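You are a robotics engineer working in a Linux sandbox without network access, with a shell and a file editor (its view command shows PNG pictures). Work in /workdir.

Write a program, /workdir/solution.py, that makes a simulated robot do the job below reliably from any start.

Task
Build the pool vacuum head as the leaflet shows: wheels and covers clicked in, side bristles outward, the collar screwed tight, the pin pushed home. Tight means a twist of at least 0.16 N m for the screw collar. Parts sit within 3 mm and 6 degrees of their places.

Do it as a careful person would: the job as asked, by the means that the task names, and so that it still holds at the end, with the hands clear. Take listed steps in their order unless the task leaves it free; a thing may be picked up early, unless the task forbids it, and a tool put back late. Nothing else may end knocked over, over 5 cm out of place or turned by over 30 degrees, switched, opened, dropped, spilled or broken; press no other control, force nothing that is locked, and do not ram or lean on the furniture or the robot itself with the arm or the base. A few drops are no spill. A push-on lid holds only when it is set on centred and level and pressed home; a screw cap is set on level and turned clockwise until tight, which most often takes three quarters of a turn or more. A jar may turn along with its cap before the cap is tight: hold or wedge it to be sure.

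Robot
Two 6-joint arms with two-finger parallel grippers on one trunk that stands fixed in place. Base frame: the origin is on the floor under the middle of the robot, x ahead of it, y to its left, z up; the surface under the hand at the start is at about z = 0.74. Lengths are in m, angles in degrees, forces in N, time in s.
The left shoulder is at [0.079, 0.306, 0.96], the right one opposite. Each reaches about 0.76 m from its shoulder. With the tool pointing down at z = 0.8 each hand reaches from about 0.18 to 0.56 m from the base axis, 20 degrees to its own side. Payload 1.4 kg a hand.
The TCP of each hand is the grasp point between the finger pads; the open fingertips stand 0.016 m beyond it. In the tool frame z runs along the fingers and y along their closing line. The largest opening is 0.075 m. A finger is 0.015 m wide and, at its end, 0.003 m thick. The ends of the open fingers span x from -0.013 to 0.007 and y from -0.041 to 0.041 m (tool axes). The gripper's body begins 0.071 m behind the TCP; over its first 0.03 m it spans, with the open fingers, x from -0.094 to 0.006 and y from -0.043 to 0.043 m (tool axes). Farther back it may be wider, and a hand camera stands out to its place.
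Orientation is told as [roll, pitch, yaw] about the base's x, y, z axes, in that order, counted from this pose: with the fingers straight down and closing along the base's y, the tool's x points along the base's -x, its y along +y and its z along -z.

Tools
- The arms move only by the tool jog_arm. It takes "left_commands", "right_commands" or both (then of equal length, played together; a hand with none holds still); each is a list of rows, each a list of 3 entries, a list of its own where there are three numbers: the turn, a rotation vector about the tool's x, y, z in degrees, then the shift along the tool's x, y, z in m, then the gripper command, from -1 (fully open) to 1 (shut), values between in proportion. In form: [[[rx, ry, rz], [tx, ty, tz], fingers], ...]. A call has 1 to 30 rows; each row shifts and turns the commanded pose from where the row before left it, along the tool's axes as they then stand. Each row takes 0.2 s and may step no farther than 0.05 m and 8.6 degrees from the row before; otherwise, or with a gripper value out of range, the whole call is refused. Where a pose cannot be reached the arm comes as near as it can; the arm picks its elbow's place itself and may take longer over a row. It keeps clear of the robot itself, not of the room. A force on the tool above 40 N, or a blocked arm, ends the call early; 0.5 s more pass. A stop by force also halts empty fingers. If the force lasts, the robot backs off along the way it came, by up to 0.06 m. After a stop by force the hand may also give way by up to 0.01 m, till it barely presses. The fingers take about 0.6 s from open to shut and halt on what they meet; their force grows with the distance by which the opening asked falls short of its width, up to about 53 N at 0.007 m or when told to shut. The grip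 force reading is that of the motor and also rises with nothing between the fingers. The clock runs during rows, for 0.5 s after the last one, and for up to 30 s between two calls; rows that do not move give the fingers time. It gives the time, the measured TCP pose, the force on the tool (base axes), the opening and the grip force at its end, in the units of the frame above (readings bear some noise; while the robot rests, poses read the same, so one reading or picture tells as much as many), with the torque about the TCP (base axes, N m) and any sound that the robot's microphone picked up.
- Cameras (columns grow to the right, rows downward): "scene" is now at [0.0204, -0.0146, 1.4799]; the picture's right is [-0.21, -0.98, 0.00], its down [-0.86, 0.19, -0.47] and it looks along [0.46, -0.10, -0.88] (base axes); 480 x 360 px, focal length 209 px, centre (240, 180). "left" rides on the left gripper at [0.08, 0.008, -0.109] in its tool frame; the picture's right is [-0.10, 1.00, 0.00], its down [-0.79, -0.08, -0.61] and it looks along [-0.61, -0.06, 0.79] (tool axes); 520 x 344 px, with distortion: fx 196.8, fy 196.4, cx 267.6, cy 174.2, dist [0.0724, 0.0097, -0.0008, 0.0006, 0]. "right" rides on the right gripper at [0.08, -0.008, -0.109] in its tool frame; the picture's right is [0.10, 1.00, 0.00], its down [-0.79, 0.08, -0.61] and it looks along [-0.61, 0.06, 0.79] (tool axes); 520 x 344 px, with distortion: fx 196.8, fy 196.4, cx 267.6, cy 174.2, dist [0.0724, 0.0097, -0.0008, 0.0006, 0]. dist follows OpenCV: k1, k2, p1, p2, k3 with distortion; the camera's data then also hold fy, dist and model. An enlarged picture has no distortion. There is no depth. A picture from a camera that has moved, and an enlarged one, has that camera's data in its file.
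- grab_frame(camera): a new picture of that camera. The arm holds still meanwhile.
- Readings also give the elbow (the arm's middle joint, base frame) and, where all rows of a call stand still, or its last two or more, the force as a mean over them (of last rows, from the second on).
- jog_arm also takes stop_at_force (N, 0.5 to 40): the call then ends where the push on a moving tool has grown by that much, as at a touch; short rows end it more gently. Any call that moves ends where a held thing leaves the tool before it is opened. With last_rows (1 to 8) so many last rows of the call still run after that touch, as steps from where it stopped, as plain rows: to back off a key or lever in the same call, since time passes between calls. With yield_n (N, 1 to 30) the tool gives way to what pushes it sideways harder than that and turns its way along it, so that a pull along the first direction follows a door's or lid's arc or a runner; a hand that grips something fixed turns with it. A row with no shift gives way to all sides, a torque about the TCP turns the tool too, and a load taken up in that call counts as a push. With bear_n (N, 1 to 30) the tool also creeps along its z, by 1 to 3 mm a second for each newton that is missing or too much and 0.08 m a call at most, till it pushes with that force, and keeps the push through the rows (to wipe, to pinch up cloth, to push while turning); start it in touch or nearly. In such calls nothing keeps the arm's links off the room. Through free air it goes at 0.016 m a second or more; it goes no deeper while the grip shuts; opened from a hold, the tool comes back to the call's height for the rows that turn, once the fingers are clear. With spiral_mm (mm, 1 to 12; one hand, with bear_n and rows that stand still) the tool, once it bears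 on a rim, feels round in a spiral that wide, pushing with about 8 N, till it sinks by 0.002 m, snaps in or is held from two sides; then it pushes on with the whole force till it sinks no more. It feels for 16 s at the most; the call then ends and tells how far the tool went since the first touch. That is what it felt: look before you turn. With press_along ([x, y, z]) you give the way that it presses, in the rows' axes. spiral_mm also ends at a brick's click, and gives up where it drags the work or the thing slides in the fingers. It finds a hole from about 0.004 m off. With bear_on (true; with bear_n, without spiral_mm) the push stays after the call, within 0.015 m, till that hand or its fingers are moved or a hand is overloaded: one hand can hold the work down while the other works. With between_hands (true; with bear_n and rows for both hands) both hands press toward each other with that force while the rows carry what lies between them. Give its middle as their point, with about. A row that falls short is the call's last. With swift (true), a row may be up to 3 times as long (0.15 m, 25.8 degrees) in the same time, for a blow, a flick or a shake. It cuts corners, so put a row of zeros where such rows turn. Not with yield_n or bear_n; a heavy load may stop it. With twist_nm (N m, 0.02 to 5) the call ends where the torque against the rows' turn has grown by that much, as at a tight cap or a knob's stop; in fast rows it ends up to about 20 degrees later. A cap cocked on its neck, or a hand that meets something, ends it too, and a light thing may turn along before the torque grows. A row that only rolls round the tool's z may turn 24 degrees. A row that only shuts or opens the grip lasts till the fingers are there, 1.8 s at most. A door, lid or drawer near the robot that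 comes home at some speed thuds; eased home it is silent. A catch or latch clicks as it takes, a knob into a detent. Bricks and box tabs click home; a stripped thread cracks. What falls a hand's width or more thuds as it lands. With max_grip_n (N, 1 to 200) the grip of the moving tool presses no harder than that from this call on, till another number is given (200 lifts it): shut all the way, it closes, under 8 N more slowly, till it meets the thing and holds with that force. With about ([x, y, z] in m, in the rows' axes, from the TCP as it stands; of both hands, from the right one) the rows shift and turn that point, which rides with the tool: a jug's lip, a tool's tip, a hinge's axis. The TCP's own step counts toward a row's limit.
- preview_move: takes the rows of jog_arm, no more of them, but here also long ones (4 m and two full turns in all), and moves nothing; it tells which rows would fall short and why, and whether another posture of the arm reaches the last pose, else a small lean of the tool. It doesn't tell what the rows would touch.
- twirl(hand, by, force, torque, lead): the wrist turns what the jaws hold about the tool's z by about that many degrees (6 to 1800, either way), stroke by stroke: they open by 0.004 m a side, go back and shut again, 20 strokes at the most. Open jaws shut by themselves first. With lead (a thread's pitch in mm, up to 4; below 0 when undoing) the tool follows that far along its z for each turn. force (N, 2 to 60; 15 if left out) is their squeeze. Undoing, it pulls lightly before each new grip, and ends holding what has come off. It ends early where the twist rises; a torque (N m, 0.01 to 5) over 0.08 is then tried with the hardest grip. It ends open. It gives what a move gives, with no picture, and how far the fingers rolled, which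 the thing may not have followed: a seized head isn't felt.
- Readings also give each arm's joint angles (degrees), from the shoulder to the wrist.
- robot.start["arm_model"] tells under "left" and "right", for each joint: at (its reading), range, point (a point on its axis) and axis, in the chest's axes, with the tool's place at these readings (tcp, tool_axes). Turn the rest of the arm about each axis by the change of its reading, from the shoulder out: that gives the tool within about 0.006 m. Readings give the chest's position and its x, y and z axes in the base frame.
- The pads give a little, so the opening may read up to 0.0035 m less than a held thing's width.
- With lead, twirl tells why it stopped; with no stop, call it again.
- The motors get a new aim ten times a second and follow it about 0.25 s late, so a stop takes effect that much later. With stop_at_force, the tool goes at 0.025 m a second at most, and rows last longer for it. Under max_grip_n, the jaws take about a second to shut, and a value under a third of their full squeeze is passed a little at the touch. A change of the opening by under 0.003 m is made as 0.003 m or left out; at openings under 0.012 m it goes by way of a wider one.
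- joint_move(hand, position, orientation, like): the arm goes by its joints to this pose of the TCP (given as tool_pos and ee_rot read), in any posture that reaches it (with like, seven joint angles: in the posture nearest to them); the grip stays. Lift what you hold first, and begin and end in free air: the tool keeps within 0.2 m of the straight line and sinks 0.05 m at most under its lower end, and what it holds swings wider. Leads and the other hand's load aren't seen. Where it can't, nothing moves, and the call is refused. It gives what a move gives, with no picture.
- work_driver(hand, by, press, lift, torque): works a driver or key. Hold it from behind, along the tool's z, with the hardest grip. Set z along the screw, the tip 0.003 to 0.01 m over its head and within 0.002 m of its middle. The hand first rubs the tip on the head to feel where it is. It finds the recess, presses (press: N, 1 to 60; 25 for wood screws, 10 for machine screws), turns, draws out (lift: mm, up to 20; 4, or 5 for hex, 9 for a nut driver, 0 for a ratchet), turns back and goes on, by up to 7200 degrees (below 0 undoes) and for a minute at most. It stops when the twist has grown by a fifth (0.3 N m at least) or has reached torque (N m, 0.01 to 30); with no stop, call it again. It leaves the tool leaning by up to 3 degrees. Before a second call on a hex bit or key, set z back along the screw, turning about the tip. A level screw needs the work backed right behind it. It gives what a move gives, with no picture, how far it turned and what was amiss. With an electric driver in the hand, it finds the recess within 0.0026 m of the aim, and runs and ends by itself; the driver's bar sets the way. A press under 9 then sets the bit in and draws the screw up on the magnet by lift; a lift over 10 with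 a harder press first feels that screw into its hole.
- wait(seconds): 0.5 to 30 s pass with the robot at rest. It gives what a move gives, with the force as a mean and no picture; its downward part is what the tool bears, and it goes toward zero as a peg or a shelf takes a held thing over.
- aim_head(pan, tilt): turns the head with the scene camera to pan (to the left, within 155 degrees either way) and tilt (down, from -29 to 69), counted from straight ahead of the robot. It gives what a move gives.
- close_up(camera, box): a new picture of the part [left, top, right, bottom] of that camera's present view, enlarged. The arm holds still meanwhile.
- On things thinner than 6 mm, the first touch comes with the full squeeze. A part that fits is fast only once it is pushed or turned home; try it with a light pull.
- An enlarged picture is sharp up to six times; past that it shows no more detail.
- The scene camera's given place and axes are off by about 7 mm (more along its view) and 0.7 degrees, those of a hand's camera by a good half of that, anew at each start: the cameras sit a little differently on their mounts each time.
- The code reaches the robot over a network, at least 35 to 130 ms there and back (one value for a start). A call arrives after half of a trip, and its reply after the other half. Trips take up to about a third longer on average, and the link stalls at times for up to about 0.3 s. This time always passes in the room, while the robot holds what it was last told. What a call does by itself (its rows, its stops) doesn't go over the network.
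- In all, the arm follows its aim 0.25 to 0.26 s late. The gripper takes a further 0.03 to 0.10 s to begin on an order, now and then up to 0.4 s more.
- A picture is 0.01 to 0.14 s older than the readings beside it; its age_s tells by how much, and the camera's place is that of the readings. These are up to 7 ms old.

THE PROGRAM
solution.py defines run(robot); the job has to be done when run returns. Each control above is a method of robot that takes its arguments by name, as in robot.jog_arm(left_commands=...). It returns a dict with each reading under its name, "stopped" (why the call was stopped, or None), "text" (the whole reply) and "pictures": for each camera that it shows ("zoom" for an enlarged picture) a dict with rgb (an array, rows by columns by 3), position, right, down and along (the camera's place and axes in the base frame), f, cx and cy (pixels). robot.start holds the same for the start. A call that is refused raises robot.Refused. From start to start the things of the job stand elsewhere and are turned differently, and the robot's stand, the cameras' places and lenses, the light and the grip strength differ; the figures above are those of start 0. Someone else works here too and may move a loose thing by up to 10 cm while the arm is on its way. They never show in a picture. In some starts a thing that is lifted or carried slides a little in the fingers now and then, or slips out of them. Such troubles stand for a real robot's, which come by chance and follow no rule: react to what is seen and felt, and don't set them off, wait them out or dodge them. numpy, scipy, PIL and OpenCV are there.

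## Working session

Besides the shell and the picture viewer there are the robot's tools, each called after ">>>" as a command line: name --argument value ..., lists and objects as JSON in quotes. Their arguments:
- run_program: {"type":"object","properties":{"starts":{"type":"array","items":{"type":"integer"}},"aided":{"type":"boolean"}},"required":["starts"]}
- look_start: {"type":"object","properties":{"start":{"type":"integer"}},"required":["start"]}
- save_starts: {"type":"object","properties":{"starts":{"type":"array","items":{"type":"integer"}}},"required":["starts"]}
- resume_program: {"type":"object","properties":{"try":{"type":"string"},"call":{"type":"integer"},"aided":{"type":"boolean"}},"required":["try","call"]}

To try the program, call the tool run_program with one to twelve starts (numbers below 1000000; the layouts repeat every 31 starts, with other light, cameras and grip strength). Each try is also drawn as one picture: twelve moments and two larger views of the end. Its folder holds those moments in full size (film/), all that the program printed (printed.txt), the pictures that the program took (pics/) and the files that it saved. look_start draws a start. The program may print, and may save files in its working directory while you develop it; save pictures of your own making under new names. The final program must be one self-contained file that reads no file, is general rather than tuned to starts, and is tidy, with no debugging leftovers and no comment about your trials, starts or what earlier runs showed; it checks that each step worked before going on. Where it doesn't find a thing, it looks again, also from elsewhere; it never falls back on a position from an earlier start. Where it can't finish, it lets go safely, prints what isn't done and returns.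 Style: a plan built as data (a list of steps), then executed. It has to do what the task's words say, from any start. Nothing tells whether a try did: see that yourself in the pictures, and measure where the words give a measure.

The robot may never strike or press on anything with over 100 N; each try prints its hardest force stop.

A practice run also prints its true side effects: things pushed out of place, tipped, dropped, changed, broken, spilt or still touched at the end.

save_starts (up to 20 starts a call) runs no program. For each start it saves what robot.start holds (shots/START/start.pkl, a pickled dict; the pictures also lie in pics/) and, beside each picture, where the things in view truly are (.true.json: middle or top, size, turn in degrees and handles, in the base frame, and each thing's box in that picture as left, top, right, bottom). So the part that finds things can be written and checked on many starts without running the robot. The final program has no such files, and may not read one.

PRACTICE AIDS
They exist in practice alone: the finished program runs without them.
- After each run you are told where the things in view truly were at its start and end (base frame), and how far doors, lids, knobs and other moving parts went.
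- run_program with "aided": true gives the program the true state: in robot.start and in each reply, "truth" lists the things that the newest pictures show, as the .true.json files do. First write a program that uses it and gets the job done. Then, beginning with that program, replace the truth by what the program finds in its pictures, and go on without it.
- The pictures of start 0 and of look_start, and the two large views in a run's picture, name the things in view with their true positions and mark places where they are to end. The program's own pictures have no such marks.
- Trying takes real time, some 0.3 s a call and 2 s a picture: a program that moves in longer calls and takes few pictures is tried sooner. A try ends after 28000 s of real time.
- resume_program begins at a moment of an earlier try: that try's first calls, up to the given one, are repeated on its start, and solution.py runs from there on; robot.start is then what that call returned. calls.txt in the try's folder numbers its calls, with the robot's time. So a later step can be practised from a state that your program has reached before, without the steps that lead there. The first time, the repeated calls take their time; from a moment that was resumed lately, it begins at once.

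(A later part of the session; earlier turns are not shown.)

```bash
cd /workdir; sed -n 330,620p src/g_job.py
```

```text
    def reach_on_deck(self, arm, tool, width, above=0.03):
        """Takes the empty hand down to a pose in the deck's frame."""
        self.use(arm)
        arm.prepare(width)
        self.travel(shifted(self.bench.deck @ tool, UP * above))
        self.sight_seat(12 * MM)
        arm.line(shifted(self.bench.deck @ tool, UP * 0.012))
        self.sight_seat()
        self.settle(shifted(self.bench.deck @ tool, UP * 0.012), 1.5)
        arm.line(self.bench.deck @ tool)
        self.sight_seat()

    def sight_fitted(self, part):
        """Where a fitted part is in the deck's frame. The pin may also have rolled in its holes."""
        kind, bench, pic, rolls = part.kind, self.bench, self.sight_seat(12 * MM), [0]
        T, others = bench.deck @ part.T, self.hand() + bench.assembly(part)
        if kind is PIN:
            pic, rolls = self.arm.picture(T[:3, 3], 4.5), range(-30, 46, 15)
        along, way = np.abs(kind.inward), bench.deck[:3, :3] @ kind.inward
        info = belief(0.4 + 3 * along, 3 + np.ptp(rolls) / 8 * along, bench.deck[:3, :3])
        starts = [moved(T, np.r_[-way * d * MM, way * a * DEG]) for d in np.arange(0, kind.proud, 4) for a in rolls]
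        starts.sort(key=lambda S: -likeness(kind.shape, kind.tone, S, pic, others, 3).sum(0).max())
        guided = max((measure(kind.shape, start, [pic], info, others) for start in starts[:6]),
                     key=lambda found: rating(kind, *found, pic, others))
        free = measure(kind.shape, guided[0], [pic], belief(6, 6), others)
        T, quality = free if free[1] > guided[1] + 0.12 else guided
        dev_fit('seated', kind.name, quality, T, pic, kind.shape, others, bench.deck @ part.T)  # DEV
        note('SEATED', kind.name, '%.2f %.2f' % (guided[1], free[1]), offset(part.T, inv(bench.deck) @ T) / np.repeat([MM, DEG], 3), offset(part.T, inv(bench.deck) @ free[0])[:3] / MM, self.arm.sounds)  # DEV
        if quality < 0.22:
            bench.fitted.remove(part)
            raise Lost(f'the {kind.name} is not in its seat')
        return inv(bench.deck) @ T

    def tamp(self, part, high):
        """Presses a part home with the fingertips, harder and harder till it clicks."""
        kind, bench, tip = part.kind, self.bench, np.array([7, 0, 16]) * MM
        top = [0, 0, kind.top(part.T) - part.T[2, 3] + max(3, high) * MM]
        holds = [Pinch(pose(top, rz(h * DEG) @ ry(-a * DEG) @ DOWN) @ pose(-tip), 12 * MM, 0, True)
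                 for h in (90, 270) for a in (5, 15, 25, 35)]
        arm, (tool,) = best_hold(self.arms, self.arm, [bench.deck @ pose(part.T[:3, 3])], holds, Relief(bench.obstacles()))
        tool = inv(bench.deck) @ tool
        self.reach_on_deck(arm, shifted(tool, UP * 4 * MM), 12 * MM)
        self.settle(bench.deck @ shifted(tool, UP * 4 * MM), 1.2, tip)
        arm.line(bench.deck @ shifted(tool, -UP * 6 * MM), learn=False)
        with suppress(Halted):
            for force in (15, 24, 31, 38, 46)[:5 if kind.clicks else 2]:
                if not self.clicked():
                    arm.press(-UP * force, tip)
                    note('tamp', force, np.array(arm.reply[arm.side + '_wrist_force']), (apply(inv(bench.deck) @ arm.T, tip) - apply(tool, tip)) / MM)  # DEV
        arm.relax()
        arm.rise(0.04)

    def clicked(self):
        return any(arm.sounds.rfind('snap') > arm.sounds.rfind('pop') for arm in self.arms)

    def hush(self):
        for arm in self.arms:
            arm.sounds = ''


class Seating:
    """Brings the held part through its gates into its seat. Lengths are in mm, along the deck's axes.

    One big joint drives the part in, as that keeps its line best; others steer it beforehand. What the camera
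    tells is a little off, so it keeps odds on where the opening truly is, and betters them with every try."""
    OFFSETS = np.linspace(-5, 5, 51)

    def __init__(self, worker, seat, tool):
        self.worker, self.arm, self.kind, self.bench = worker, worker.arm, worker.kind, worker.bench
        self.inward = np.array(self.kind.inward, float)
        self.across = np.eye(3)[self.inward == 0]
        self.seated = inv(self.bench.deck) @ tool @ inv(worker.hold.tool)
        self.seated[:3, 3] = self.kind.entering(seat)[:3, 3]
        self.nose = self.inward * self.kind.nose * MM
        self.joints = ([1, 3, 4] if self.inward[2] else [0, 1, 3]) + [5] * bool(self.kind.period)
        self.driver, self.farther = np.arange(6) == self.joints[0], self.kind.farther
        radii = np.hypot(*np.meshgrid(self.OFFSETS, self.OFFSETS))
        self.odds = np.exp(-0.5 * (radii / 0.7) ** 2) + 0.03 * np.exp(-0.5 * (radii / 2) ** 2)
        self.planned = self.awkwardness()

    def awkwardness(self):
        tool = self.goal(self.kind.short)[None]
        return (reach_cost(self.arm, tool, [0 * UP]) + sight_cost(self.kind, tool))[0]

    def check_hold(self):
        if self.awkwardness() > self.planned + 5:
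            raise Trouble(f'the {self.kind.name} has turned too far in the fingers')

    def ray(self):
        return unit((inv(self.worker.hold.tool) - self.arm.mount)[:3, 3]) @ (inv(self.arm.T) @ self.bench.deck)[:3, :3]

    def tip(self):
        return apply(inv(self.worker.hold.tool), self.nose)

    def way(self):
        return self.bench.deck[:3, :3] @ self.inward

    def goal(self, before, aim=(0, 0)):
        away = np.dot(aim, self.across) + self.farther * self.ray() - before * self.inward
        return self.bench.deck @ shifted(self.seated, away * MM) @ self.worker.hold.tool

    def drive(self, distance, q):
        """The driver's turn that takes the nose inward by that distance."""
        return self.driver * distance * MM / (self.way() @ self.arm.chain.jacobian(q, self.tip())[:3, self.joints[0]])

    def standing(self):
        """How far the nose is before the seat, how far it is off to the sides, and the part's tilt."""
        part = inv(self.bench.deck) @ self.worker.held()
        miss = (apply(part, self.nose) - apply(self.seated, self.nose)) / MM - self.farther * self.ray()
        axis = (part @ inv(self.seated))[:3, :3] @ self.inward
        return -miss @ self.inward, self.across @ miss, norm(np.cross(axis, self.inward))

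    def look(self, reach=0.0):
        self.worker.sight_seat(reach)
        note('standing', '%.1f' % self.standing()[0], self.standing()[1], rotvec((inv(self.bench.deck) @ self.worker.held() @ inv(self.seated))[:3, :3]) / DEG)  # DEV

    def next_gate(self):
        before, _, tilt = self.standing()
        return next((gate for gate in self.kind.gates if before + 22 * tilt > gate[0] - 2.2), None)

    def chances(self, play, offsets):
        return ndtr((play - abs(self.OFFSETS - offsets)) / 0.3)

    def best_aim(self, gate):
        A, B = (self.chances(play, self.OFFSETS[:, None]) for play in gate[1:])
        return self.OFFSETS[list(np.unravel_index((A @ self.odds @ B).argmax(), A.shape))]

    def approach(self):
        """Sights the seat from over the whole assembly."""
        hover = self.goal(self.kind.gates[0][0] + 8)
        bottom = self.kind.bottom(hover @ inv(self.worker.hold.tool))
        self.worker.travel(shifted(hover, UP * max(0.01, self.bench.top() + 0.012 - bottom)))
        self.arm.resume()
        self.look(12 * MM)

    def set_out(self, gate):
        """Goes, with all joints, to where a stroke leads into the gate with the part level."""
        q = self.arm.calibration.joints(self.goal(gate[0]))
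        self.arm.line(self.arm.calibration.pose(q - self.drive(8, q)))
        self.look(6 * MM)

    def line_up(self, gate, aim):
        room, leeway = (6.5, 2.5) if gate is self.kind.gates[0] else (4.5, 1.4)
        tolerance = np.where(self.driver, leeway, np.clip(0.35 * min(gate[1:]), 0.22, 0.8)) * MM
        self.arm.trim(self.goal(gate[0], aim), self.tip(), tolerance, self.joints, self.drive(room, self.arm.q))

    def stroke(self, before):
        turns = self.arm.corrections(self.goal(before), self.tip(), self.joints)[0]
        with suppress(Halted):
            self.arm.follow(self.arm.q + turns * self.driver, 0.6 * DEG, self.driver, learn=False)

    def slide(self, before, aim=(0, 0)):
        with suppress(Halted):
            self.arm.line(self.goal(before, aim), 1.5 * DEG, learn=False)

    def insist(self):
        """A light push, under which a part that has landed on a lead-in slides on."""
        self.arm.press(self.way() * 3.5, self.tip(), self.way() * 3 * MM, 4)
        self.arm.relax(2)

    def try_gate(self, gate):
        before, _, tilt = self.standing()
        if before > gate[0] + 14 or tilt > 2.2 * DEG and gate is self.kind.gates[0]:
            self.set_out(gate)
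        aim = self.best_aim(gate)
        self.line_up(gate, aim)
        if min(gate[1:]) < 1:
            self.look()
            self.line_up(gate, aim)
        self.stroke(gate[0] - 8)
        self.look()
        if self.next_gate() is gate:
            note('INSIST')  # DEV
            self.insist()
            self.look()
        if self.next_gate() is gate:
            self.missed(gate, aim)
        note('GATE', gate[0], 'aim', aim, 'BLOCKED farther %.1f' % self.farther if self.next_gate() is gate else 'passed')  # DEV

    def missed(self, gate, aim):
        """Learns from a part that rests on the rim of a gate: how far off that is, and where the opening is not."""
        self.farther -= 0.6 * np.clip(self.standing()[0] - gate[0], -3, 3) * (self.ray() @ self.inward)
        self.farther = np.clip(self.farther, self.kind.farther - 4, self.kind.farther + 4)
        for at in (aim, self.standing()[1]):
            self.odds *= 1 - 0.55 * np.outer(*map(self.chances, gate[1:], at))

    def push_home(self):
        kind, arm = self.kind, self.arm
        with suppress(Halted):
            if self.standing()[0] > kind.short + 4:
                self.slide(kind.short)
                self.look()
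            left = max(0, self.standing()[0] - kind.short)
            for force in kind.pushes:
                if not self.worker.clicked():
                    arm.press(self.way() * force, self.tip(), self.way() * left * MM)
                    note('press', force, np.array(arm.reply[arm.side + '_wrist_force']))  # DEV
                left = 0

    def through(self):
        return self.next_gate() is None or self.worker.clicked()

    def draw_back(self):
        distance = self.kind.gates[0][0] + 10 - self.standing()[0]
        with suppress(Halted):
            self.arm.line(shifted(self.arm.T, -self.way() * max(2, distance) * MM), 1.5 * DEG, learn=False)

    def run(self):
        self.approach()
        self.check_hold()
        try:
            self.set_out(self.kind.gates[0])
            for _ in range(12):
                if not self.through():
                    self.check_hold()
                    self.try_gate(self.next_gate())
            if not self.through():
                raise Trouble(f'the {self.kind.name} does not go in')
            self.push_home()
        except Trouble:
            self.worker.check_grip()
            self.draw_back()
            raise
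        self.worker.check_grip()
        self.bench.fitted.append(Thing(self.kind, self.seated))
        self.worker.let_go()


class RingSeating(Seating):
    """Where the ring lands on the neck, that side tips up in the fingers. So it is led off toward that side."""

    def insist(self):
        if self.standing()[2] < 4 * DEG:
            return super().insist()
        normal = self.worker.held()[:3, 2]
        for step in (-unit(normal * [1, 1, 0]) * normal[2] * 3 * MM, -UP * 6 * MM):
            with suppress(Halted):
                self.arm.line(shifted(self.arm.T, step), 1.5 * DEG, learn=False)


class ForkSeating(Seating):
    """The ribs beside the lug have no lead-in. So the fork comes tilted and a little short: its lower edge dips
    between the ribs and is swept against the far one, and then the other edge is clear of the near one."""

    def insist(self):
        if self.next_gate() is self.kind.gates[0]:
            return super().insist()
        before = self.standing()[0]
        self.slide(before - 1.5, (9, 0))
        self.look()
        self.slide(before - 9, (6, 0))

    def push_home(self):
        self.seated = self.kind.like(self.kind.seats[0], self.seated)
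        self.slide(3)
        self.look()
        super().push_home()


class PinSeating(Seating):
    """The pin goes in level. No single joint takes it far along its line, so that only brings its tip to the hole."""

    def next_gate(self):
        return self.kind.gates[0] if self.standing()[0] > 26 else None

    def try_gate(self, gate):
        aim = self.best_aim(gate)
        self.line_up(gate, aim)
        self.look()
        self.line_up(gate, aim)
        self.stroke(gate[0] - 4)
        self.look()
        self.slide(19)
        self.look()
        note('GATE', gate[0], 'aim', aim, 'BLOCKED' if self.next_gate() else 'passed')  # DEV
        if self.next_gate():
            self.missed(gate, aim)
            self.set_out(gate)

    def push_home(self):
        """Held lightly, the pin follows its holes and does not jam. The hand stops before it would touch the fork."""
        self.arm.shut(8)
        for beyond in (0, 4, 8):
            if self.standing()[0] > self.kind.short:
                self.slide(5 - beyond)
                self.look()


SEATINGS = {RING: RingSeating, FORK: ForkSeating, PIN: PinSeating}
```

```bash
cd /workdir; cat src/h_steps.py; cat dev/st.py; cat /tmp/r1.py; cat dev/full.py
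```

```text
# ---------------------------------------------------------------- the steps

class Job(Worker):
    def get_ready(self):
        if self.bench.deck is None:
            self.clear_view()
        self.survey()
        note('missing', [k.name for k in self.unseen()])  # DEV
        for arm in self.arms[::-1]:
            if len(arm.calibration.views) < 5:
                self.calibrate(arm)
        self.sweep()

    def free_seat(self, kind):
        """Of the seats that are still empty, the one farthest from the parts."""
        bench = self.bench
        middle = np.mean([t.T for t in bench.loose if t.kind is kind] or [bench.deck], 0)
        seats = [S for S in kind.seats if not any(t.kind is kind and apart(t.T, S) < 0.01 for t in bench.fitted)]
        return max(seats, key=lambda S: apart(bench.deck @ S, middle))

    def fetch(self, kind, seat):
        """Takes one of the loose parts of that kind, and gives its route."""
        for _ in range(4):
            route, things = Route(self.bench, self.arms, kind, seat), [t for t in self.bench.loose if t.kind is kind]
            things = [t for t in things if t.askew] or things
            if not things:
                raise Lost(f'no {kind.name} is in sight')
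            thing = route.choose(things)
            if np.isfinite(route.pick(thing)[0]):
                self.take(route, thing)
                return route
            self.make_room(route, thing)
        raise Trouble(f'the {kind.name} is out of reach')

    def bring(self, kind):
        """Brings one part of that kind to a seat, if need be by way of the table."""
        if self.hold and self.kind is not kind:
            self.put_down()
        seat, afresh = self.free_seat(kind), bool(self.hold)
        route = Route(self.bench, self.arms, kind, seat) if self.hold else self.fetch(kind, seat)
        for _ in range(6):
            tool, at_seat = route.place(self.arm, self.hold, afresh)
            note('place', at_seat, tool[:3, 3] * 1e3, 'q', self.arm.calibration.joints(tool) / DEG)  # DEV
            if at_seat:
                self.hush()
                return SEATINGS.get(kind, Seating)(self, seat, tool).run()
            self.set_down(tool)
            self.take(route, self.bench.loose[-1])
            afresh = False
        raise Trouble(f'the {kind.name} could not be brought to its seat')

    def mount(self, kind, count):
        """Sees to it that so many parts of that kind are home, going by the last one's click or else by its looks."""
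        bench = self.bench
        if sum(t.kind is kind for t in bench.fitted) < count:
            self.bring(kind)
        part = bench.fitted[-1]
        for _ in range(3):
            if kind.clicks and self.clicked():
                return
            T = self.sight_fitted(part)
            miss, inward = offset(part.T, T), np.array(kind.inward)
            high, aside = -miss[:3] @ inward / MM, norm(np.cross(miss[:3], inward)) / MM
            askew = aside > 1.8 or norm(np.cross(miss[3:], inward)) > 5 * DEG
            if askew and kind is not PIN or high > (kind.gates[-1][0] - 2.2 if len(kind.pushes) > 1 else kind.proud):
                bench.fitted.remove(part)
                bench.loose.append(Thing(kind, bench.deck @ T, askew=True))
                raise Trouble(f'the {kind.name} is not in its seat')
            if high < kind.proud and not kind.clicks:
                return
            self.tamp(part, high)
        raise Trouble(f'the {kind.name} does not go home')

    def last_fitted(self, kind):
        """The part that was fitted last; it is fitted anew if it has come off."""
        if self.bench.fitted[-1].kind is not kind:
            self.mount(kind, 1)
        return self.bench.fitted[-1]

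    def pinch_pin(self, pin, short):
        """Takes the pin lightly by the back of its head, which sets that square, and pushes it on."""
        bench, way = self.bench, np.array(PIN.inward)
        holds = pinches((0, -7, 3.5), 15.6, [90], (40, 43, 46))
        behind = bench.deck @ shifted(pin.T, -way * short)
        arm, (tool,) = best_hold(self.arms, self.arm, [behind], holds, Relief(bench.obstacles(pin)))
        tool = inv(bench.deck) @ tool
        self.reach_on_deck(arm, tool, 32 * MM)
        self.settle(bench.deck @ tool, 1.2)
        arm.shut(8)
        note('pinch', offset(tool, inv(bench.deck) @ arm.T) / np.repeat([MM, DEG], 3), 'w %.1f' % (arm.opening * 1e3))  # DEV
        with suppress(Halted):
            arm.line(bench.deck @ shifted(tool, way * (short + 4 * MM)), 1.5 * DEG, learn=False)
            arm.press(bench.deck[:3, :3] @ way * 3, FINGERTIPS)
        note('pushed', short * 1e3, offset(tool, inv(bench.deck) @ arm.T) / np.repeat([MM, DEG], 3), 'w %.1f' % (arm.opening * 1e3))  # DEV
        arm.relax()
        arm.open(30 * MM)
        arm.rise(0.04)

    def squeeze_pin(self, short):
        """Squeezes the pin on, with one finger on its head and one behind the post that stops it."""
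        bench = self.bench
        grip = pinches((55, -4.6 - short / MM / 2, 42), 61, [0], [39])[0].tool
        arm = min(self.arms, key=lambda a: reach_cost(a, (bench.deck @ grip)[None], [0 * UP])[0] + (a is not self.arm))
        self.use(arm)
        arm.prepare(WIDEST)
        self.travel(shifted(bench.deck @ grip, UP * 0.04))
        for height in (0.012, 0):
            arm.line(shifted(bench.deck @ grip, UP * height))
            self.settle(shifted(bench.deck @ grip, UP * height), 1)
        note('squeeze at', offset(grip, inv(bench.deck) @ arm.T) / np.repeat([MM, DEG], 3), np.array(arm.reply[arm.side + '_wrist_force']))  # DEV
        for force in (10, 25):
            arm.shut(force)
            note('squeeze', force, 'w %.1f' % (arm.opening * 1e3), arm.reply[arm.side + '_grasp_force'])  # DEV
        home = 52.5 * MM < arm.opening < 54.8 * MM
        arm.open(arm.opening + 7 * MM)
        arm.rise(0.04)
        return home

    def sight_pin(self, pin):
        """By how much the pin is short of home, and how far it has rolled."""
        place = (self.bench.deck @ pin.T)[:3, 3]
        self.go_to_view(place, (0.22, 0.26, 0.3), along=unit([0, 0.4, -1]))
        miss, ray = offset(pin.T, self.sight_fitted(pin)), place - (self.arm.T @ self.arm.mount)[:3, 3]
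        note('PIN', '%.1f' % ((miss[2] * ray[1] / ray[2] - miss[1]) * 1e3), '%.1f' % (miss[4] / DEG))  # DEV
        return max(0, miss[2] * ray[1] / ray[2] - miss[1]), abs(miss[4])

    def push_pin(self):
        """Pushes the pin till it is seen to be home. If it sticks, the deck would slide, so then it is squeezed."""
        pin, squeezed = self.last_fitted(PIN), False
        for tries in range(7):
            short, roll = self.sight_pin(pin)
            home = short < (3 if squeezed else 1.8) * MM
            if home and roll < 4.5 * DEG:
                return
            if tries % 2 and not home and short < 14 * MM:
                squeezed = self.squeeze_pin(short)
            else:
                self.pinch_pin(pin, short)
        raise Trouble('the pin does not go home')

    def screw_collar(self):
        """Turns the collar clockwise, stroke by stroke, till it is down and resists."""
        bench, collar = self.bench, self.last_fitted(COLLAR)
        poses = [bench.deck @ pose(collar.T[:3, 3] + UP * 4 * MM, rz(a * DEG)) for a in range(120, -121, -10)]
        arm, tools = best_hold(self.arms, self.arm, poses, COLLAR.pinches, Relief(bench.obstacles(collar)), (11, 9, 7))
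        tools, width = inv(bench.deck) @ tools, COLLAR.pinches[0].width + 12 * MM
        self.reach_on_deck(arm, tools[0], width)
        for _ in range(30):
            self.settle(bench.deck @ tools[0], 1.5)
            arm.shut(COLLAR.squeeze)
            q0, d0 = arm.T, bench.deck  # DEV
            if abs(arm.opening - COLLAR.pinches[0].width) > 3 * MM:
                arm.open(width)
                raise Trouble('the fingers did not shut on the collar as they should')
            path, tight = [arm.calibration.joints(bench.deck @ shifted(T, -UP * 3 * MM)) for T in tools], False
            try:
                arm.follow(path[1:], 2.5 * DEG, learn=False, twist_nm=0.35)
            except Halted:
                tight = any(arm.resists(np.sign(path[-1] - path[0])[5]) for _ in range(3))
            note('stroke', _, tight, 'w %.1f' % (arm.opening * 1e3), offset(q0, arm.T) / np.repeat([MM, DEG], 3), np.round(arm.reply[arm.side + '_moment'], 2).tolist(), np.array(arm.reply[arm.side + '_wrist_force']))  # DEV
            arm.relax(2)
            arm.open(width)
            reached = np.argmin([angle((inv(bench.deck @ T) @ arm.T)[:3, :3]) for T in tools])
            arm.follow([arm.calibration.joints(bench.deck @ T) for T in tools[max(0, reached - 1)::-1]])
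            high = (self.sight_fitted(collar) - collar.T)[2, 3]
            note('deck moved', offset(d0, bench.deck) / np.repeat([MM, DEG], 3))  # DEV
            if tight and high < 2 * MM:
                return arm.rise(0.04)
        raise Trouble('the collar does not get tight')

    def recover(self, trouble):
        """Gets the hand clear after a step has failed, and finds again what is lost."""
        if self.arm:
            with suppress(Lost):
                self.check_grip()
            with suppress(Halted):
                if not self.hold:
                    self.arm.open(max(self.arm.opening, 0.03))
                self.arm.rise(max(0.01, min(0.06, TABLE + 0.16 - self.arm.T[2, 3])))
        fallen, self.fallen = self.fallen, None
        if fallen and trouble:
            self.find_fallen(*fallen)
        astray = isinstance(trouble, (Lost, Halted)) and not fallen
        if trouble and self.bench.deck is not None and (astray or self.unseen()):
            self.survey()
            self.sweep()

    def attempt(self, action, *arguments):
        """Does a step, in several tries if need be; gives what is amiss if none succeeds."""
        trouble, self.vain_sweeps = None, 0
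        for _ in range(10):
            if self.vain_sweeps > 2:
                break
            try:
                if trouble:
                    self.recover(trouble)
                return action(self, *arguments)
            except Exception as error:
                trouble = error
                note('TROUBLE', repr(error), '' if isinstance(error, Trouble) else __import__('traceback').format_exc())  # DEV
        return trouble

    def give_up(self):
        """Sets down what the hand holds, and takes the hands clear."""
        with suppress(Trouble, self.robot.Refused):
            self.recover(None)
            if self.hold:
                self.put_down()
            self.park()


def plan():
    steps = [('find the parts and calibrate the arms', Job.get_ready)]
    for kind in PARTS:
        count = len(kind.seats)
        steps += [(f'fit the {kind.name}' + f' no. {n}' * (count > 1), Job.mount, kind, n) for n in range(1, count + 1)]
        steps += [('screw the collar tight', Job.screw_collar)] * (kind is COLLAR)
    return steps + [('push the pin home', Job.push_pin), ('take the hands clear', Job.park)]


def run(robot):
    job, steps = Job(robot), plan()
    for i, (name, *step) in enumerate(steps):
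        trouble = job.attempt(*step)
        if trouble:
            job.give_up()
            print(f'Could not {name}: {trouble}.')
            print('Not done:', '; '.join(step[0] for step in steps[i:-1]))
            return
    print('The vacuum head is built.')
from lib2 import *
import lib2
class Rb:
    class Refused(Exception): pass
def load(run,name):
    S=pickle.load(open(f'../runs/{run}/state/{name}.pkl','rb')); st=S['start']; r=Rb()
    r.start=dict(st,pictures={k:dict(v,rgb=np.zeros(v['rgb'],np.uint8)) for k,v in st['pictures'].items()})
    w=Job(r)
    for a,s in zip(w.arms,S['arms']):
        for k in ('aim','q','mount','fingers','load','opening','strain'): setattr(a,k,s[k])
        a.calibration.use(s['cal']); a.calibration.views=s['views']
        if a.side==S['arm']: w.arm=a
    b=w.bench; b.deck,b.middle=S['deck'],S['middle']; b.loose=[Thing(KINDS[n],T) for n,T in S['loose']]; b.fitted=[Thing(KINDS[n],T) for n,T in S['fitted']]
    return w
from st import *
for run,nm,kind,xy in (('028_start21','11',COVER,(696,-391.5)),('028_start23','07',WEIGHT,(213,209.5)),('028_start29','07',WEIGHT,(209.7,355))):
    w=load(run,nm); b=w.bench
    th=[t for t in b.loose if t.kind is kind][0]; print(run,th.T[:3,3]*1e3,rotvec(th.T[:3,:3])/DEG,[a.chain.root for a in w.arms])
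    th.T[:2,3]=np.array(xy)*MM
    print([(t.kind.name,np.round(t.T[:2,3]*1e3).tolist()) for t in b.loose if apart(t.T,th.T)<.2])
    rel=Relief(b.obstacles(th))
    arm=w.arms[kind is COVER]
    for h in kind.pinches:
        for S in kind.same:
            tool=th.T@pose(R=S)@h.tool
            if tool[2,2]>-.5: continue
            q=arm.calibration.rough_joints(tool); q2=arm.calibration.rough_joints(shifted(tool,UP*.045))
            x, z = np.moveaxis(np.maximum(placed(tool[None], GUARDS[:, :3])[..., ::2] - STAND_EDGE, 0), -1, 0)
            room = (np.hypot(x, z) - GUARDS[:, 3]).min(-1)
            lw=min(arm.chain.leeway(q),arm.chain.leeway(q2))/DEG
            if lw>-25: print('  w',round(h.width*1e3),'z',tool[:3,2],'q',q/DEG,'lee %.0f'%lw,'room %.0f'%(room[0]*1e3),'crowd',crowding_cost(tool[None],h.width,rel), 'fing %.0f body %.0f'%(rel.gap(placed(tool[None],finger_cloud(h.width)),0)[0]*1e3,rel.gap(placed(tool[None],BODY),1)[0]*1e3))
print(arm.chain.limits/DEG)
def run(robot): dev_run(robot)
```

```bash
cd /workdir; cat src/c_vision.py
```

```text
# ---------------------------------------------------------------- pictures

def ramp(v, lo, hi):
    return np.clip((v - lo) / (hi - lo), 0, 1)


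def given_pose(shot):
    axes = np.array([shot['right'], shot['down'], shot['along']]).T
    return pose(shot['position'], Rotation.from_matrix(axes).as_matrix())


class Picture:
    """A picture without distortion, taken from pose T, of things about `distance` away."""

    def __init__(self, shot, T, distance):
        self.rgb, self.f, self.T, self.distance = shot['rgb'], shot['f'], T, distance
        self.centre = np.array([shot['cx'], shot['cy']]) - 0.5
        self.size = np.array(self.rgb.shape[1::-1])
        self.image = cv2.GaussianBlur(self.rgb.astype(np.float32), (0, 0), 0.7)
        self.maps = {}

    def pixels(self, C):
        return C[..., :2] / np.maximum(C[..., 2:], 1e-3) * self.f + self.centre

    def project(self, P):
        return self.pixels(apply(inv(self.T), P))

    def rays(self, u):
        return np.concatenate([(u - self.centre) / self.f, np.ones_like(u[..., :1])], -1) @ self.T[:3, :3].T

    def on_plane(self, u, point, normal=UP):
        rays = self.rays(u)
        return self.T[:3, 3] + rays * (np.dot(point - self.T[:3, 3], normal) / (rays @ normal))[..., None]

    def ground(self, z):
        """For every pixel, the point at that height which it shows; far away where it looks over it."""
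        rays = self.rays(np.dstack(np.meshgrid(*(np.arange(n, dtype=float) for n in self.size))))
        return self.T[:3, 3] + rays * ((z - self.T[2, 3]) / np.minimum(rays[..., 2:], -0.01))

    def scale(self, point):
        """Pixels to the metre at that point."""
        return self.f / max(0.08, self.T[:3, 2] @ (point - self.T[:3, 3]))

    def grain(self):
        """Two maps that tell the direction of edges: cosine and sine of twice its angle, faded where there is none."""
        if 'grain' not in self.maps:
            soft = cv2.GaussianBlur(np.sqrt(self.image + 4) * 16, (0, 0), 0.9)
            gx, gy = cv2.Sobel(soft, -1, 1, 0) / 8, cv2.Sobel(soft, -1, 0, 1) / 8
            xx, yy, xy = (gx * gx).sum(2), (gy * gy).sum(2), (gx * gy).sum(2)
            self.maps['grain'] = (xx - yy) / (xx + yy + 30), 2 * xy / (xx + yy + 30)
        return self.maps['grain']

    def tone(self, name):
        """How well each pixel has the named colour (0 to 1), taking the table around it as a neutral grey."""
        if name not in self.maps:
            if 'relative' not in self.maps:
                small = cv2.resize(self.rgb, None, fx=0.125, fy=0.125, interpolation=cv2.INTER_AREA)
                plain = (np.ptp(small, axis=2) < 0.22 * small.max(2)) & (small.max(2) > 70)
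                small[~plain] = np.median(small[plain], 0) if plain.any() else 150
                ground = cv2.medianBlur(small, min(99, int(0.008 * self.f / self.distance) * 2 + 1))
                ground = cv2.resize(cv2.blur(ground.astype(np.float32), (3, 3)), tuple(self.size))
                r, g, b = cv2.split(np.log(self.image + 10) - np.log(ground + 10))
                self.maps['relative'] = g, r - g, g - b
            self.maps[name] = TONES[name](*self.maps['relative']).astype(np.float32)
        return self.maps[name]

    def cover(self, shape, T):
        """The pixels that the shape's solids cover."""
        mask = np.zeros(self.rgb.shape[:2], np.uint8)
        for corners in shape.corners:
            u = np.clip(self.project(apply(T, corners)), -4000, 4000)
            cv2.fillConvexPoly(mask, cv2.convexHull(np.round(u * 16).astype(np.int32)), 1, shift=4)
        return mask


def neutral(red, yellow):
    return ramp(np.hypot(red, yellow), 0.35, 0.2)


def deck_blue(light, red, yellow):
    return ramp(-red - yellow, 0.7, 1.0) * ramp(light, -1.5, -1.0)


TONES = {
    'blue': lambda light, red, yellow: ramp(-red - yellow, 0.35, 0.7),
    'navy': lambda light, red, yellow: ramp(-red - yellow, 0.35, 0.6) * (1 - deck_blue(light, red, yellow)),
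    'yellow': lambda light, red, yellow: ramp(yellow - red, 0.3, 0.55) * ramp(red, 0.6, 0.45) * ramp(yellow, 0, 0.3),
    'orange': lambda light, red, yellow: ramp(red, 0.38, 0.55) * ramp(yellow - 0.5 * red, -0.1, 0.1),
    'red': lambda light, red, yellow: ramp(red, 0.5, 0.8) * ramp(yellow - 0.5 * red, 0.1, -0.1),
    'card': lambda light, red, yellow: ramp(red + yellow, 0.3, 0.5) * ramp(red, 0.6, 0.45) * ramp(yellow, 1.0, 0.8),
    'white': lambda light, red, yellow: ramp(light, 0.03, 0.25) * neutral(red, yellow),
    'grey': lambda light, red, yellow: ramp(-red - yellow, 0.025, 0.065) * neutral(red, yellow) * ramp(light, -1.4, -1),
    'dark': lambda light, red, yellow: (ramp(-light - 2 * yellow, 0.3, 0.7) * ramp(red, 0.5, 0.3)
                                        * (1 - deck_blue(light, red, yellow))),
}


def in_view(shape, T, P, pic, others):
    """The indices of those of the shape's points P that the picture shows."""
    C = apply(inv(pic.T) @ T, P)
    u = pic.pixels(C)
    i = np.flatnonzero((C[:, 2] > 0.02) & (u > 3).all(1) & (u < pic.size - 4).all(1))
    for other, at in others:
        i = i[~other.hides(apply(inv(at) @ T, P[i]), apply(inv(at), pic.T[:3, 3]), 0.6 * MM)]
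    return i[~shape.hides(P[i], apply(inv(T), pic.T[:3, 3]))]


def visible(shape, T, pic, others=(), gap=5):
    """Edge points of the shape at T that the picture shows, gap pixels apart: points, pixels and normals there."""
    P, tangent = shape.samples(apply(inv(T), pic.T[:3, 3]), gap / pic.scale(T[:3, 3]))
    i, M = in_view(shape, T, P, pic, others), inv(pic.T) @ T
    C = apply(M, P)
    u = pic.pixels(C)
    t = (pic.pixels(C[i] + 1e-4 * tangent[i] @ M[:3, :3].T) - u[i]) * C[i, 2:] / (1e-4 * pic.f)
    length = np.linalg.norm(t, axis=1)
    keep = length > 0.2
    return P[i[keep]], u[i[keep]], t[keep, ::-1] * [-1, 1] / length[keep, None]


def read(image, u):
    return image[tuple(np.clip(np.round(u).astype(int), 0, np.array(image.shape[1::-1]) - 1).T[::-1])]


def window_sum(image, u, weights, reach):
    """For every shift within reach, the weighted sum of the image at the shifted pixels u."""
    if not len(u):
        return np.zeros((2 * reach + 1, 2 * reach + 1), np.float32)
    u = np.round(u).astype(int)
    lo, hi = u.min(0), u.max(0) + 1
    kernel = np.zeros((hi - lo)[::-1], np.float32)
    np.add.at(kernel, tuple((u - lo).T[::-1]), weights)
    patch = cv2.warpAffine(image, np.float32([[1, 0, reach - lo[0]], [0, 1, reach - lo[1]]]),
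                           tuple(hi - lo + 2 * reach), flags=cv2.INTER_NEAREST)
    return cv2.matchTemplate(patch, kernel, cv2.TM_CCORR)


def likeness(shape, tone, T, pic, others=(), reach=0):
    """For every shift within reach: how well the shape's edges, and the colour step at its outline, suit the picture."""
    _, u, n = visible(shape, T, pic, others, 3)
    if len(u) < 8:
        return np.zeros((2, 2 * reach + 1, 2 * reach + 1))
    cos, sin = pic.grain()
    edges = (window_sum(cos, u, n[:, 0] ** 2 - n[:, 1] ** 2, reach) + window_sum(sin, u, 2 * n[:, 0] * n[:, 1], reach))
    mask = pic.cover(shape, T)
    inward = read(mask, u + 2 * n).astype(np.float32) - read(mask, u - 2 * n)
    colour = window_sum(pic.tone(tone), np.r_[u + 2 * n, u - 2 * n], np.r_[inward, -inward], reach)
    return np.array([edges / len(u), colour / max(8, abs(inward).sum())])


def search(shape, tone, guesses, pic, others, reach, normal=UP):
    """Slides each guessed pose by up to reach (m) in the plane of that normal; gives (score, pose), best first."""
    found = []
    for T in guesses:
        pixels = int(np.ceil(reach * pic.scale(T[:3, 3])))
        fall = np.linspace(-1, 1, 2 * pixels + 1) ** 2
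        score = likeness(shape, tone, T, pic, others, pixels).sum(0) - 0.04 * (fall + fall[:, None])
        shift = np.array(np.unravel_index(score.argmax(), score.shape)[::-1]) - pixels
        seen = visible(shape, T, pic, (), 12)[0]
        middle = apply(T, seen.mean(0)) if len(seen) else T[:3, 3]
        found.append((score.max(), shifted(T, pic.on_plane(pic.project(middle) + shift, middle, normal) - middle)))
    return sorted(found, key=lambda f: -f[0])


def search_views(kind, point, pics, others, reach):
    """The poses, within reach of the point and above the table, that suit several pictures best at once."""
    places, found = point + grid(*[np.linspace(-reach, reach, 25)] * 3), []
    shifts = [pic.project(places) - pic.project(point) for pic in pics]
    for R in kind.tumbles():
        scores = -50 * np.maximum(0, kind.lying(R, 0, 0, -3 * MM)[2, 3] - places[:, 2])
        for pic, shift in zip(pics, shifts):
            pixels = int(abs(shift).max()) + 1
            image = likeness(kind.shape, kind.tone, pose(point, R), pic, others, pixels).sum(0)
            scores += read(cv2.blur(cv2.dilate(image, np.ones((3, 3))), (3, 3)), shift + pixels)
        found.append((scores.max(), pose(places[scores.argmax()], R)))
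    return [T for _, T in sorted(found, key=lambda f: -f[0])]


def edge_marks(image, u, n, reach):
    """The strongest steps of colour along the normals n: their offsets in pixels and their strengths."""
    along = np.arange(-reach - 2, reach + 3, dtype=np.float32)
    steps = []
    for side in (-1.5, 0, 1.5):
        xy = ((u + side * n[:, ::-1] * [1, -1])[:, None] + along[:, None] * n[:, None]).astype(np.float32)
        v = cv2.remap(image, xy, None, cv2.INTER_LINEAR, borderMode=cv2.BORDER_REPLICATE).reshape(*xy.shape[:2], -1)
        steps.append((v[:, 2:] - v[:, :-2]) * 4 / np.sqrt(v.mean(1, keepdims=True) + 4))
    m = np.linalg.norm(sum(steps) / 3, axis=2) - 0.5 * np.linalg.norm(steps[0] - steps[2], axis=2)
    a, b, c = m[:, :-2], m[:, 1:-1], m[:, 2:]
    peak = np.where((b > a) & (b >= c) & (b > 1.6), b, 0)
    place = along[2:-2] + np.clip(0.5 * (a - c) / np.minimum(a - 2 * b + c, -1e-6), -0.5, 0.5)
    best = np.argsort(-peak * np.exp(-0.5 * (along[2:-2] / reach) ** 2), axis=1)[:, :4]
    return np.take_along_axis(place, best, 1), np.take_along_axis(peak, best, 1)


def choose_marks(residual, strength, sigma):
    """For each edge point the mark that suits it best: its residual and its weight."""
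    weight = strength / (strength + 5) * np.exp(-0.5 * (residual / sigma) ** 2)
    best = weight.argmax(1)[:, None]
    return np.take_along_axis(residual, best, 1)[:, 0], np.take_along_axis(weight, best, 1)[:, 0]


def slopes(pic, T, P, n):
    """The pixels of the shape's points P, and how a shift and a turn of the shape move them along their normals."""
    arms = P @ T[:3, :3].T
    C = apply(inv(pic.T), arms + T[:3, 3])
    g = np.c_[n, -(n * C[:, :2]).sum(1) / C[:, 2]] * (pic.f / C[:, 2:]) @ pic.T[:3, :3].T
    return pic.pixels(C), np.c_[g, np.cross(arms, g)]


def belief(shift, turn, R=np.eye(3)):
    """The information matrix of a pose that is known to so many mm and degrees along and about the axes R."""
    A = np.kron(np.eye(2), R)
    return A @ np.diag(np.r_[np.ones(3) * shift * MM, np.ones(3) * turn * DEG] ** -2) @ A.T


class Outline:
    """The edges of a shape that some pictures show from about the pose T; with a tone, its silhouette in that tone."""

    def __init__(self, shape, T, pics, others=(), tone=None, gap=5):
        self.views = []
        for pic in pics:
            P, u, n = visible(shape, T, pic, others, gap)
            if tone and len(P):
                mask = pic.cover(shape, T)
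                outer = read(mask, u + 2 * n) != read(mask, u - 2 * n)
                P, n = P[outer], n[outer]
            if len(P):
                self.views.append((pic, pic.tone(tone) * 80 + 20 if tone else pic.image, P, n))

    def best(self, starts, info, step, margin, prior=None):
        """The best fit from these starts, and from hops of `step` mm as long as they better it by the margin."""
        best = (starts[0], -1.0)
        for _ in range(5):
            found = max((self.fit(T, info, (3, 1.5, 0.8), prior) for T in starts), key=lambda f: f[1])
            if found[1] < best[1] + margin:
                break
            best, starts = found, [shifted(found[0], d * step * MM) for d in np.r_[np.eye(3), -np.eye(3)]]
        return best

    def fit(self, T, info, reaches, prior=None):
        """Moves the shape till its edges lie on those of the pictures, which are sought within the reaches (mm)
        in turn. Gives the pose and how well it fits (0 to 1)."""
        prior, quality = T if prior is None else prior, 0.0
        for reach in reaches if self.views else ():
            marks = []
            for pic, image, P, n in self.views:
                u, pixels = pic.project(apply(T, P)), max(2, round(reach * MM * pic.scale(apply(T, P.mean(0)))))
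                marks.append((pic, P, u, n, pixels, *edge_marks(image, u, n, pixels)))
            for share in np.geomspace(0.6, 0.25, 5):
                H, b, weights = info.copy(), info @ offset(T, prior), []
                for pic, P, u, n, pixels, place, strength in marks:
                    now, J = slopes(pic, T, P, n)
                    sigma = max(0.7, share * pixels)
                    residual, weight = choose_marks(place - ((now - u) * n).sum(1)[:, None], strength, sigma)
                    k = weight / (2 * sigma) ** 2
                    H += (J.T * k) @ J
                    b += J.T @ (k * residual)
                    weights.append(weight)
                T = moved(T, np.linalg.solve(H, b))
            quality = np.concatenate(weights).sum() / max(30, sum(map(len, weights)))
        return T, float(quality)


def fit(shape, T, pics, info, others=(), reaches=(3, 1.2, 0.5), prior=None, tone=None):
    """Fits the shape to the pictures, or to a tone in them; what it shows of itself is found anew halfway."""
    prior, half = T if prior is None else prior, (len(reaches) + 1) // 2
    for part in filter(None, (reaches[:half], reaches[half:])):
        T, quality = Outline(shape, T, pics, others, tone).fit(T, info, part, prior)
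    return T, quality


def measure(shape, T, pics, info, others, prior=None):
    """Fits the shape to the pictures from about T, taking care not to settle on a neighbouring edge."""
    prior = T if prior is None else prior
    T = Outline(shape, T, pics, others).best([T], info, 2.5, 0.04, prior)[0]
    return fit(shape, T, pics, info, others, (1.2, 0.6), prior)


def measure_part(kind, T, pic, info, others, prior):
    """The same for a part. The fork's legs have their edges in like places when it is turned a little."""
    best = measure(kind.shape, T, [pic], info, others, prior)
    for R in spins('z', (-12, 12)) * (kind is FORK):
        found = measure(kind.shape, T @ pose(R=R), [pic], info, others, prior @ pose(R=R))
        best = found if found[1] > best[1] + 0.04 else best
    return best


def blobs(pic, kind, free, count):
    """The pixels in the free part of the picture at which patches of the kind's tone stand out most."""
    size = (0.05 if kind is DECK else 0.008) * pic.f / pic.distance
    tone = pic.tone(kind.tone) + (0.7 * pic.tone('dark') if kind.tone == 'white' else 0)
    tone = cv2.medianBlur(tone, 5)
    if kind is not DECK:
        tone = cv2.morphologyEx(tone, cv2.MORPH_TOPHAT, np.ones((int(9 * size),) * 2))
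    tone = cv2.GaussianBlur(tone * free, (0, 0), size)
    rows, columns = np.nonzero((tone > 0.1) & (tone == cv2.dilate(tone, np.ones((int(size * 2) * 2 + 1,) * 2))))
    peaks = []
    for u in np.c_[columns, rows][np.argsort(-tone[rows, columns])].astype(float):
        if len(peaks) < count and all(norm(u - other) > 2.5 * size for other in peaks):
            peaks.append(u)
    return peaks


def bristliness(T, pic, others):
    """How well a brush at T suits the picture in where it is navy or striped, and where plain."""
    total = 0.0
    for row, bristly in BRUSH_ROWS:
        u = pic.project(apply(T, row[in_view(BRUSH.shape, T, row, pic, others)]))
        if len(u) > 8:
            stripes = np.median(abs(np.diff(np.log(read(pic.image, u).mean(1) + 10))))
            seen = max(ramp(stripes, 0.06, 0.12), read(pic.tone('navy'), u).mean())
            total += len(u) / len(row) * (seen - 0.5 if bristly else -seen)
    return total / 4


def one_sidedness(shape, T, pic, others):
    """Up to 1 where only the shape's edges of one direction are in the picture, as when it is laid along a seam."""
    _, u, n = visible(shape, T, pic, others, 3)
    cos, sin = pic.grain()
    shown = read(cos, u) * (n[:, 0] ** 2 - n[:, 1] ** 2) + read(sin, u) * 2 * n[:, 0] * n[:, 1]
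    return ramp(eigvalsh((n.T * shown) @ n, n.T @ n + 1e-6 * np.eye(2))[0], 0.27, 0.08)


def rating(kind, T, quality, pic, others):
    """How plainly the picture shows the thing at T: by the fit, the edges, the outline's colour and the inside's."""
    edges, outline = likeness(kind.shape, kind.tone, T, pic, others).ravel()
    inside = cv2.mean(pic.tone(kind.tone), pic.cover(kind.shape, T))[0]
    return float(quality + edges + 0.5 * outline + 0.5 * inside - 0.6 * one_sidedness(kind.shape, T, pic, others)
                 + (kind is BRUSH and bristliness(T, pic, others)))


def match(kind, guesses, pic, others, reach, tries=3, info=belief((6, 6, 2), (1, 1, 10))):
    """The best poses of a thing that lies within reach of one of the guesses: (rating, pose), best first."""
    found = []
    for _, T in search(kind.shape, kind.tone, guesses, pic, others, reach)[:tries]:
        T, quality = fit(kind.shape, T, [pic], info, others, (5, 3, 2))
        found.append((rating(kind, T, quality, pic, others), T))
    return sorted(found, key=lambda f: -f[0])


def share_seen(shape, T, pic, others):
    """The share of the shape's edges that neither other things nor the picture's border cut off."""
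    eye = apply(inv(T), pic.T[:3, 3])
    points = shape.samples(eye, 4 / pic.scale(T[:3, 3]))[0]
    return len(visible(shape, T, pic, others, 4)[0]) / max(1, (~shape.hides(points, eye)).sum())


def mosaic(robot):
    """The scene camera's view of the table, enlarged piece by piece and matched in brightness."""
    robot.aim_head(pan=0, tilt=60)
    whole = robot.grab_frame(camera='scene')['pictures']['scene']['rgb'].astype(np.float32)
    height, width = whole.shape[0] // 4, whole.shape[1] // 4
    shots, tiles = [], []
    for top, left in grid(np.arange(2) * height + whole.shape[0] * 5 // 18, np.arange(4) * width).tolist():
        shots.append(robot.close_up(camera='scene', box=[left, top, left + width, top + height])['pictures']['zoom'])
        small = cv2.resize(shots[-1]['rgb'], (width, height), interpolation=cv2.INTER_AREA)
        gain = np.median((whole[top:top + height, left:left + width] + 5) / (small + 5.0), (0, 1))
        tiles.append(np.clip(shots[-1]['rgb'] * gain, 0, 255).astype(np.uint8))
    shot = dict(shots[0], rgb=np.vstack([np.hstack(tiles[:4]), np.hstack(tiles[4:])]))
    return Picture(shot, given_pose(shot), (shot['position'][2] - TABLE) * 1.15)
```

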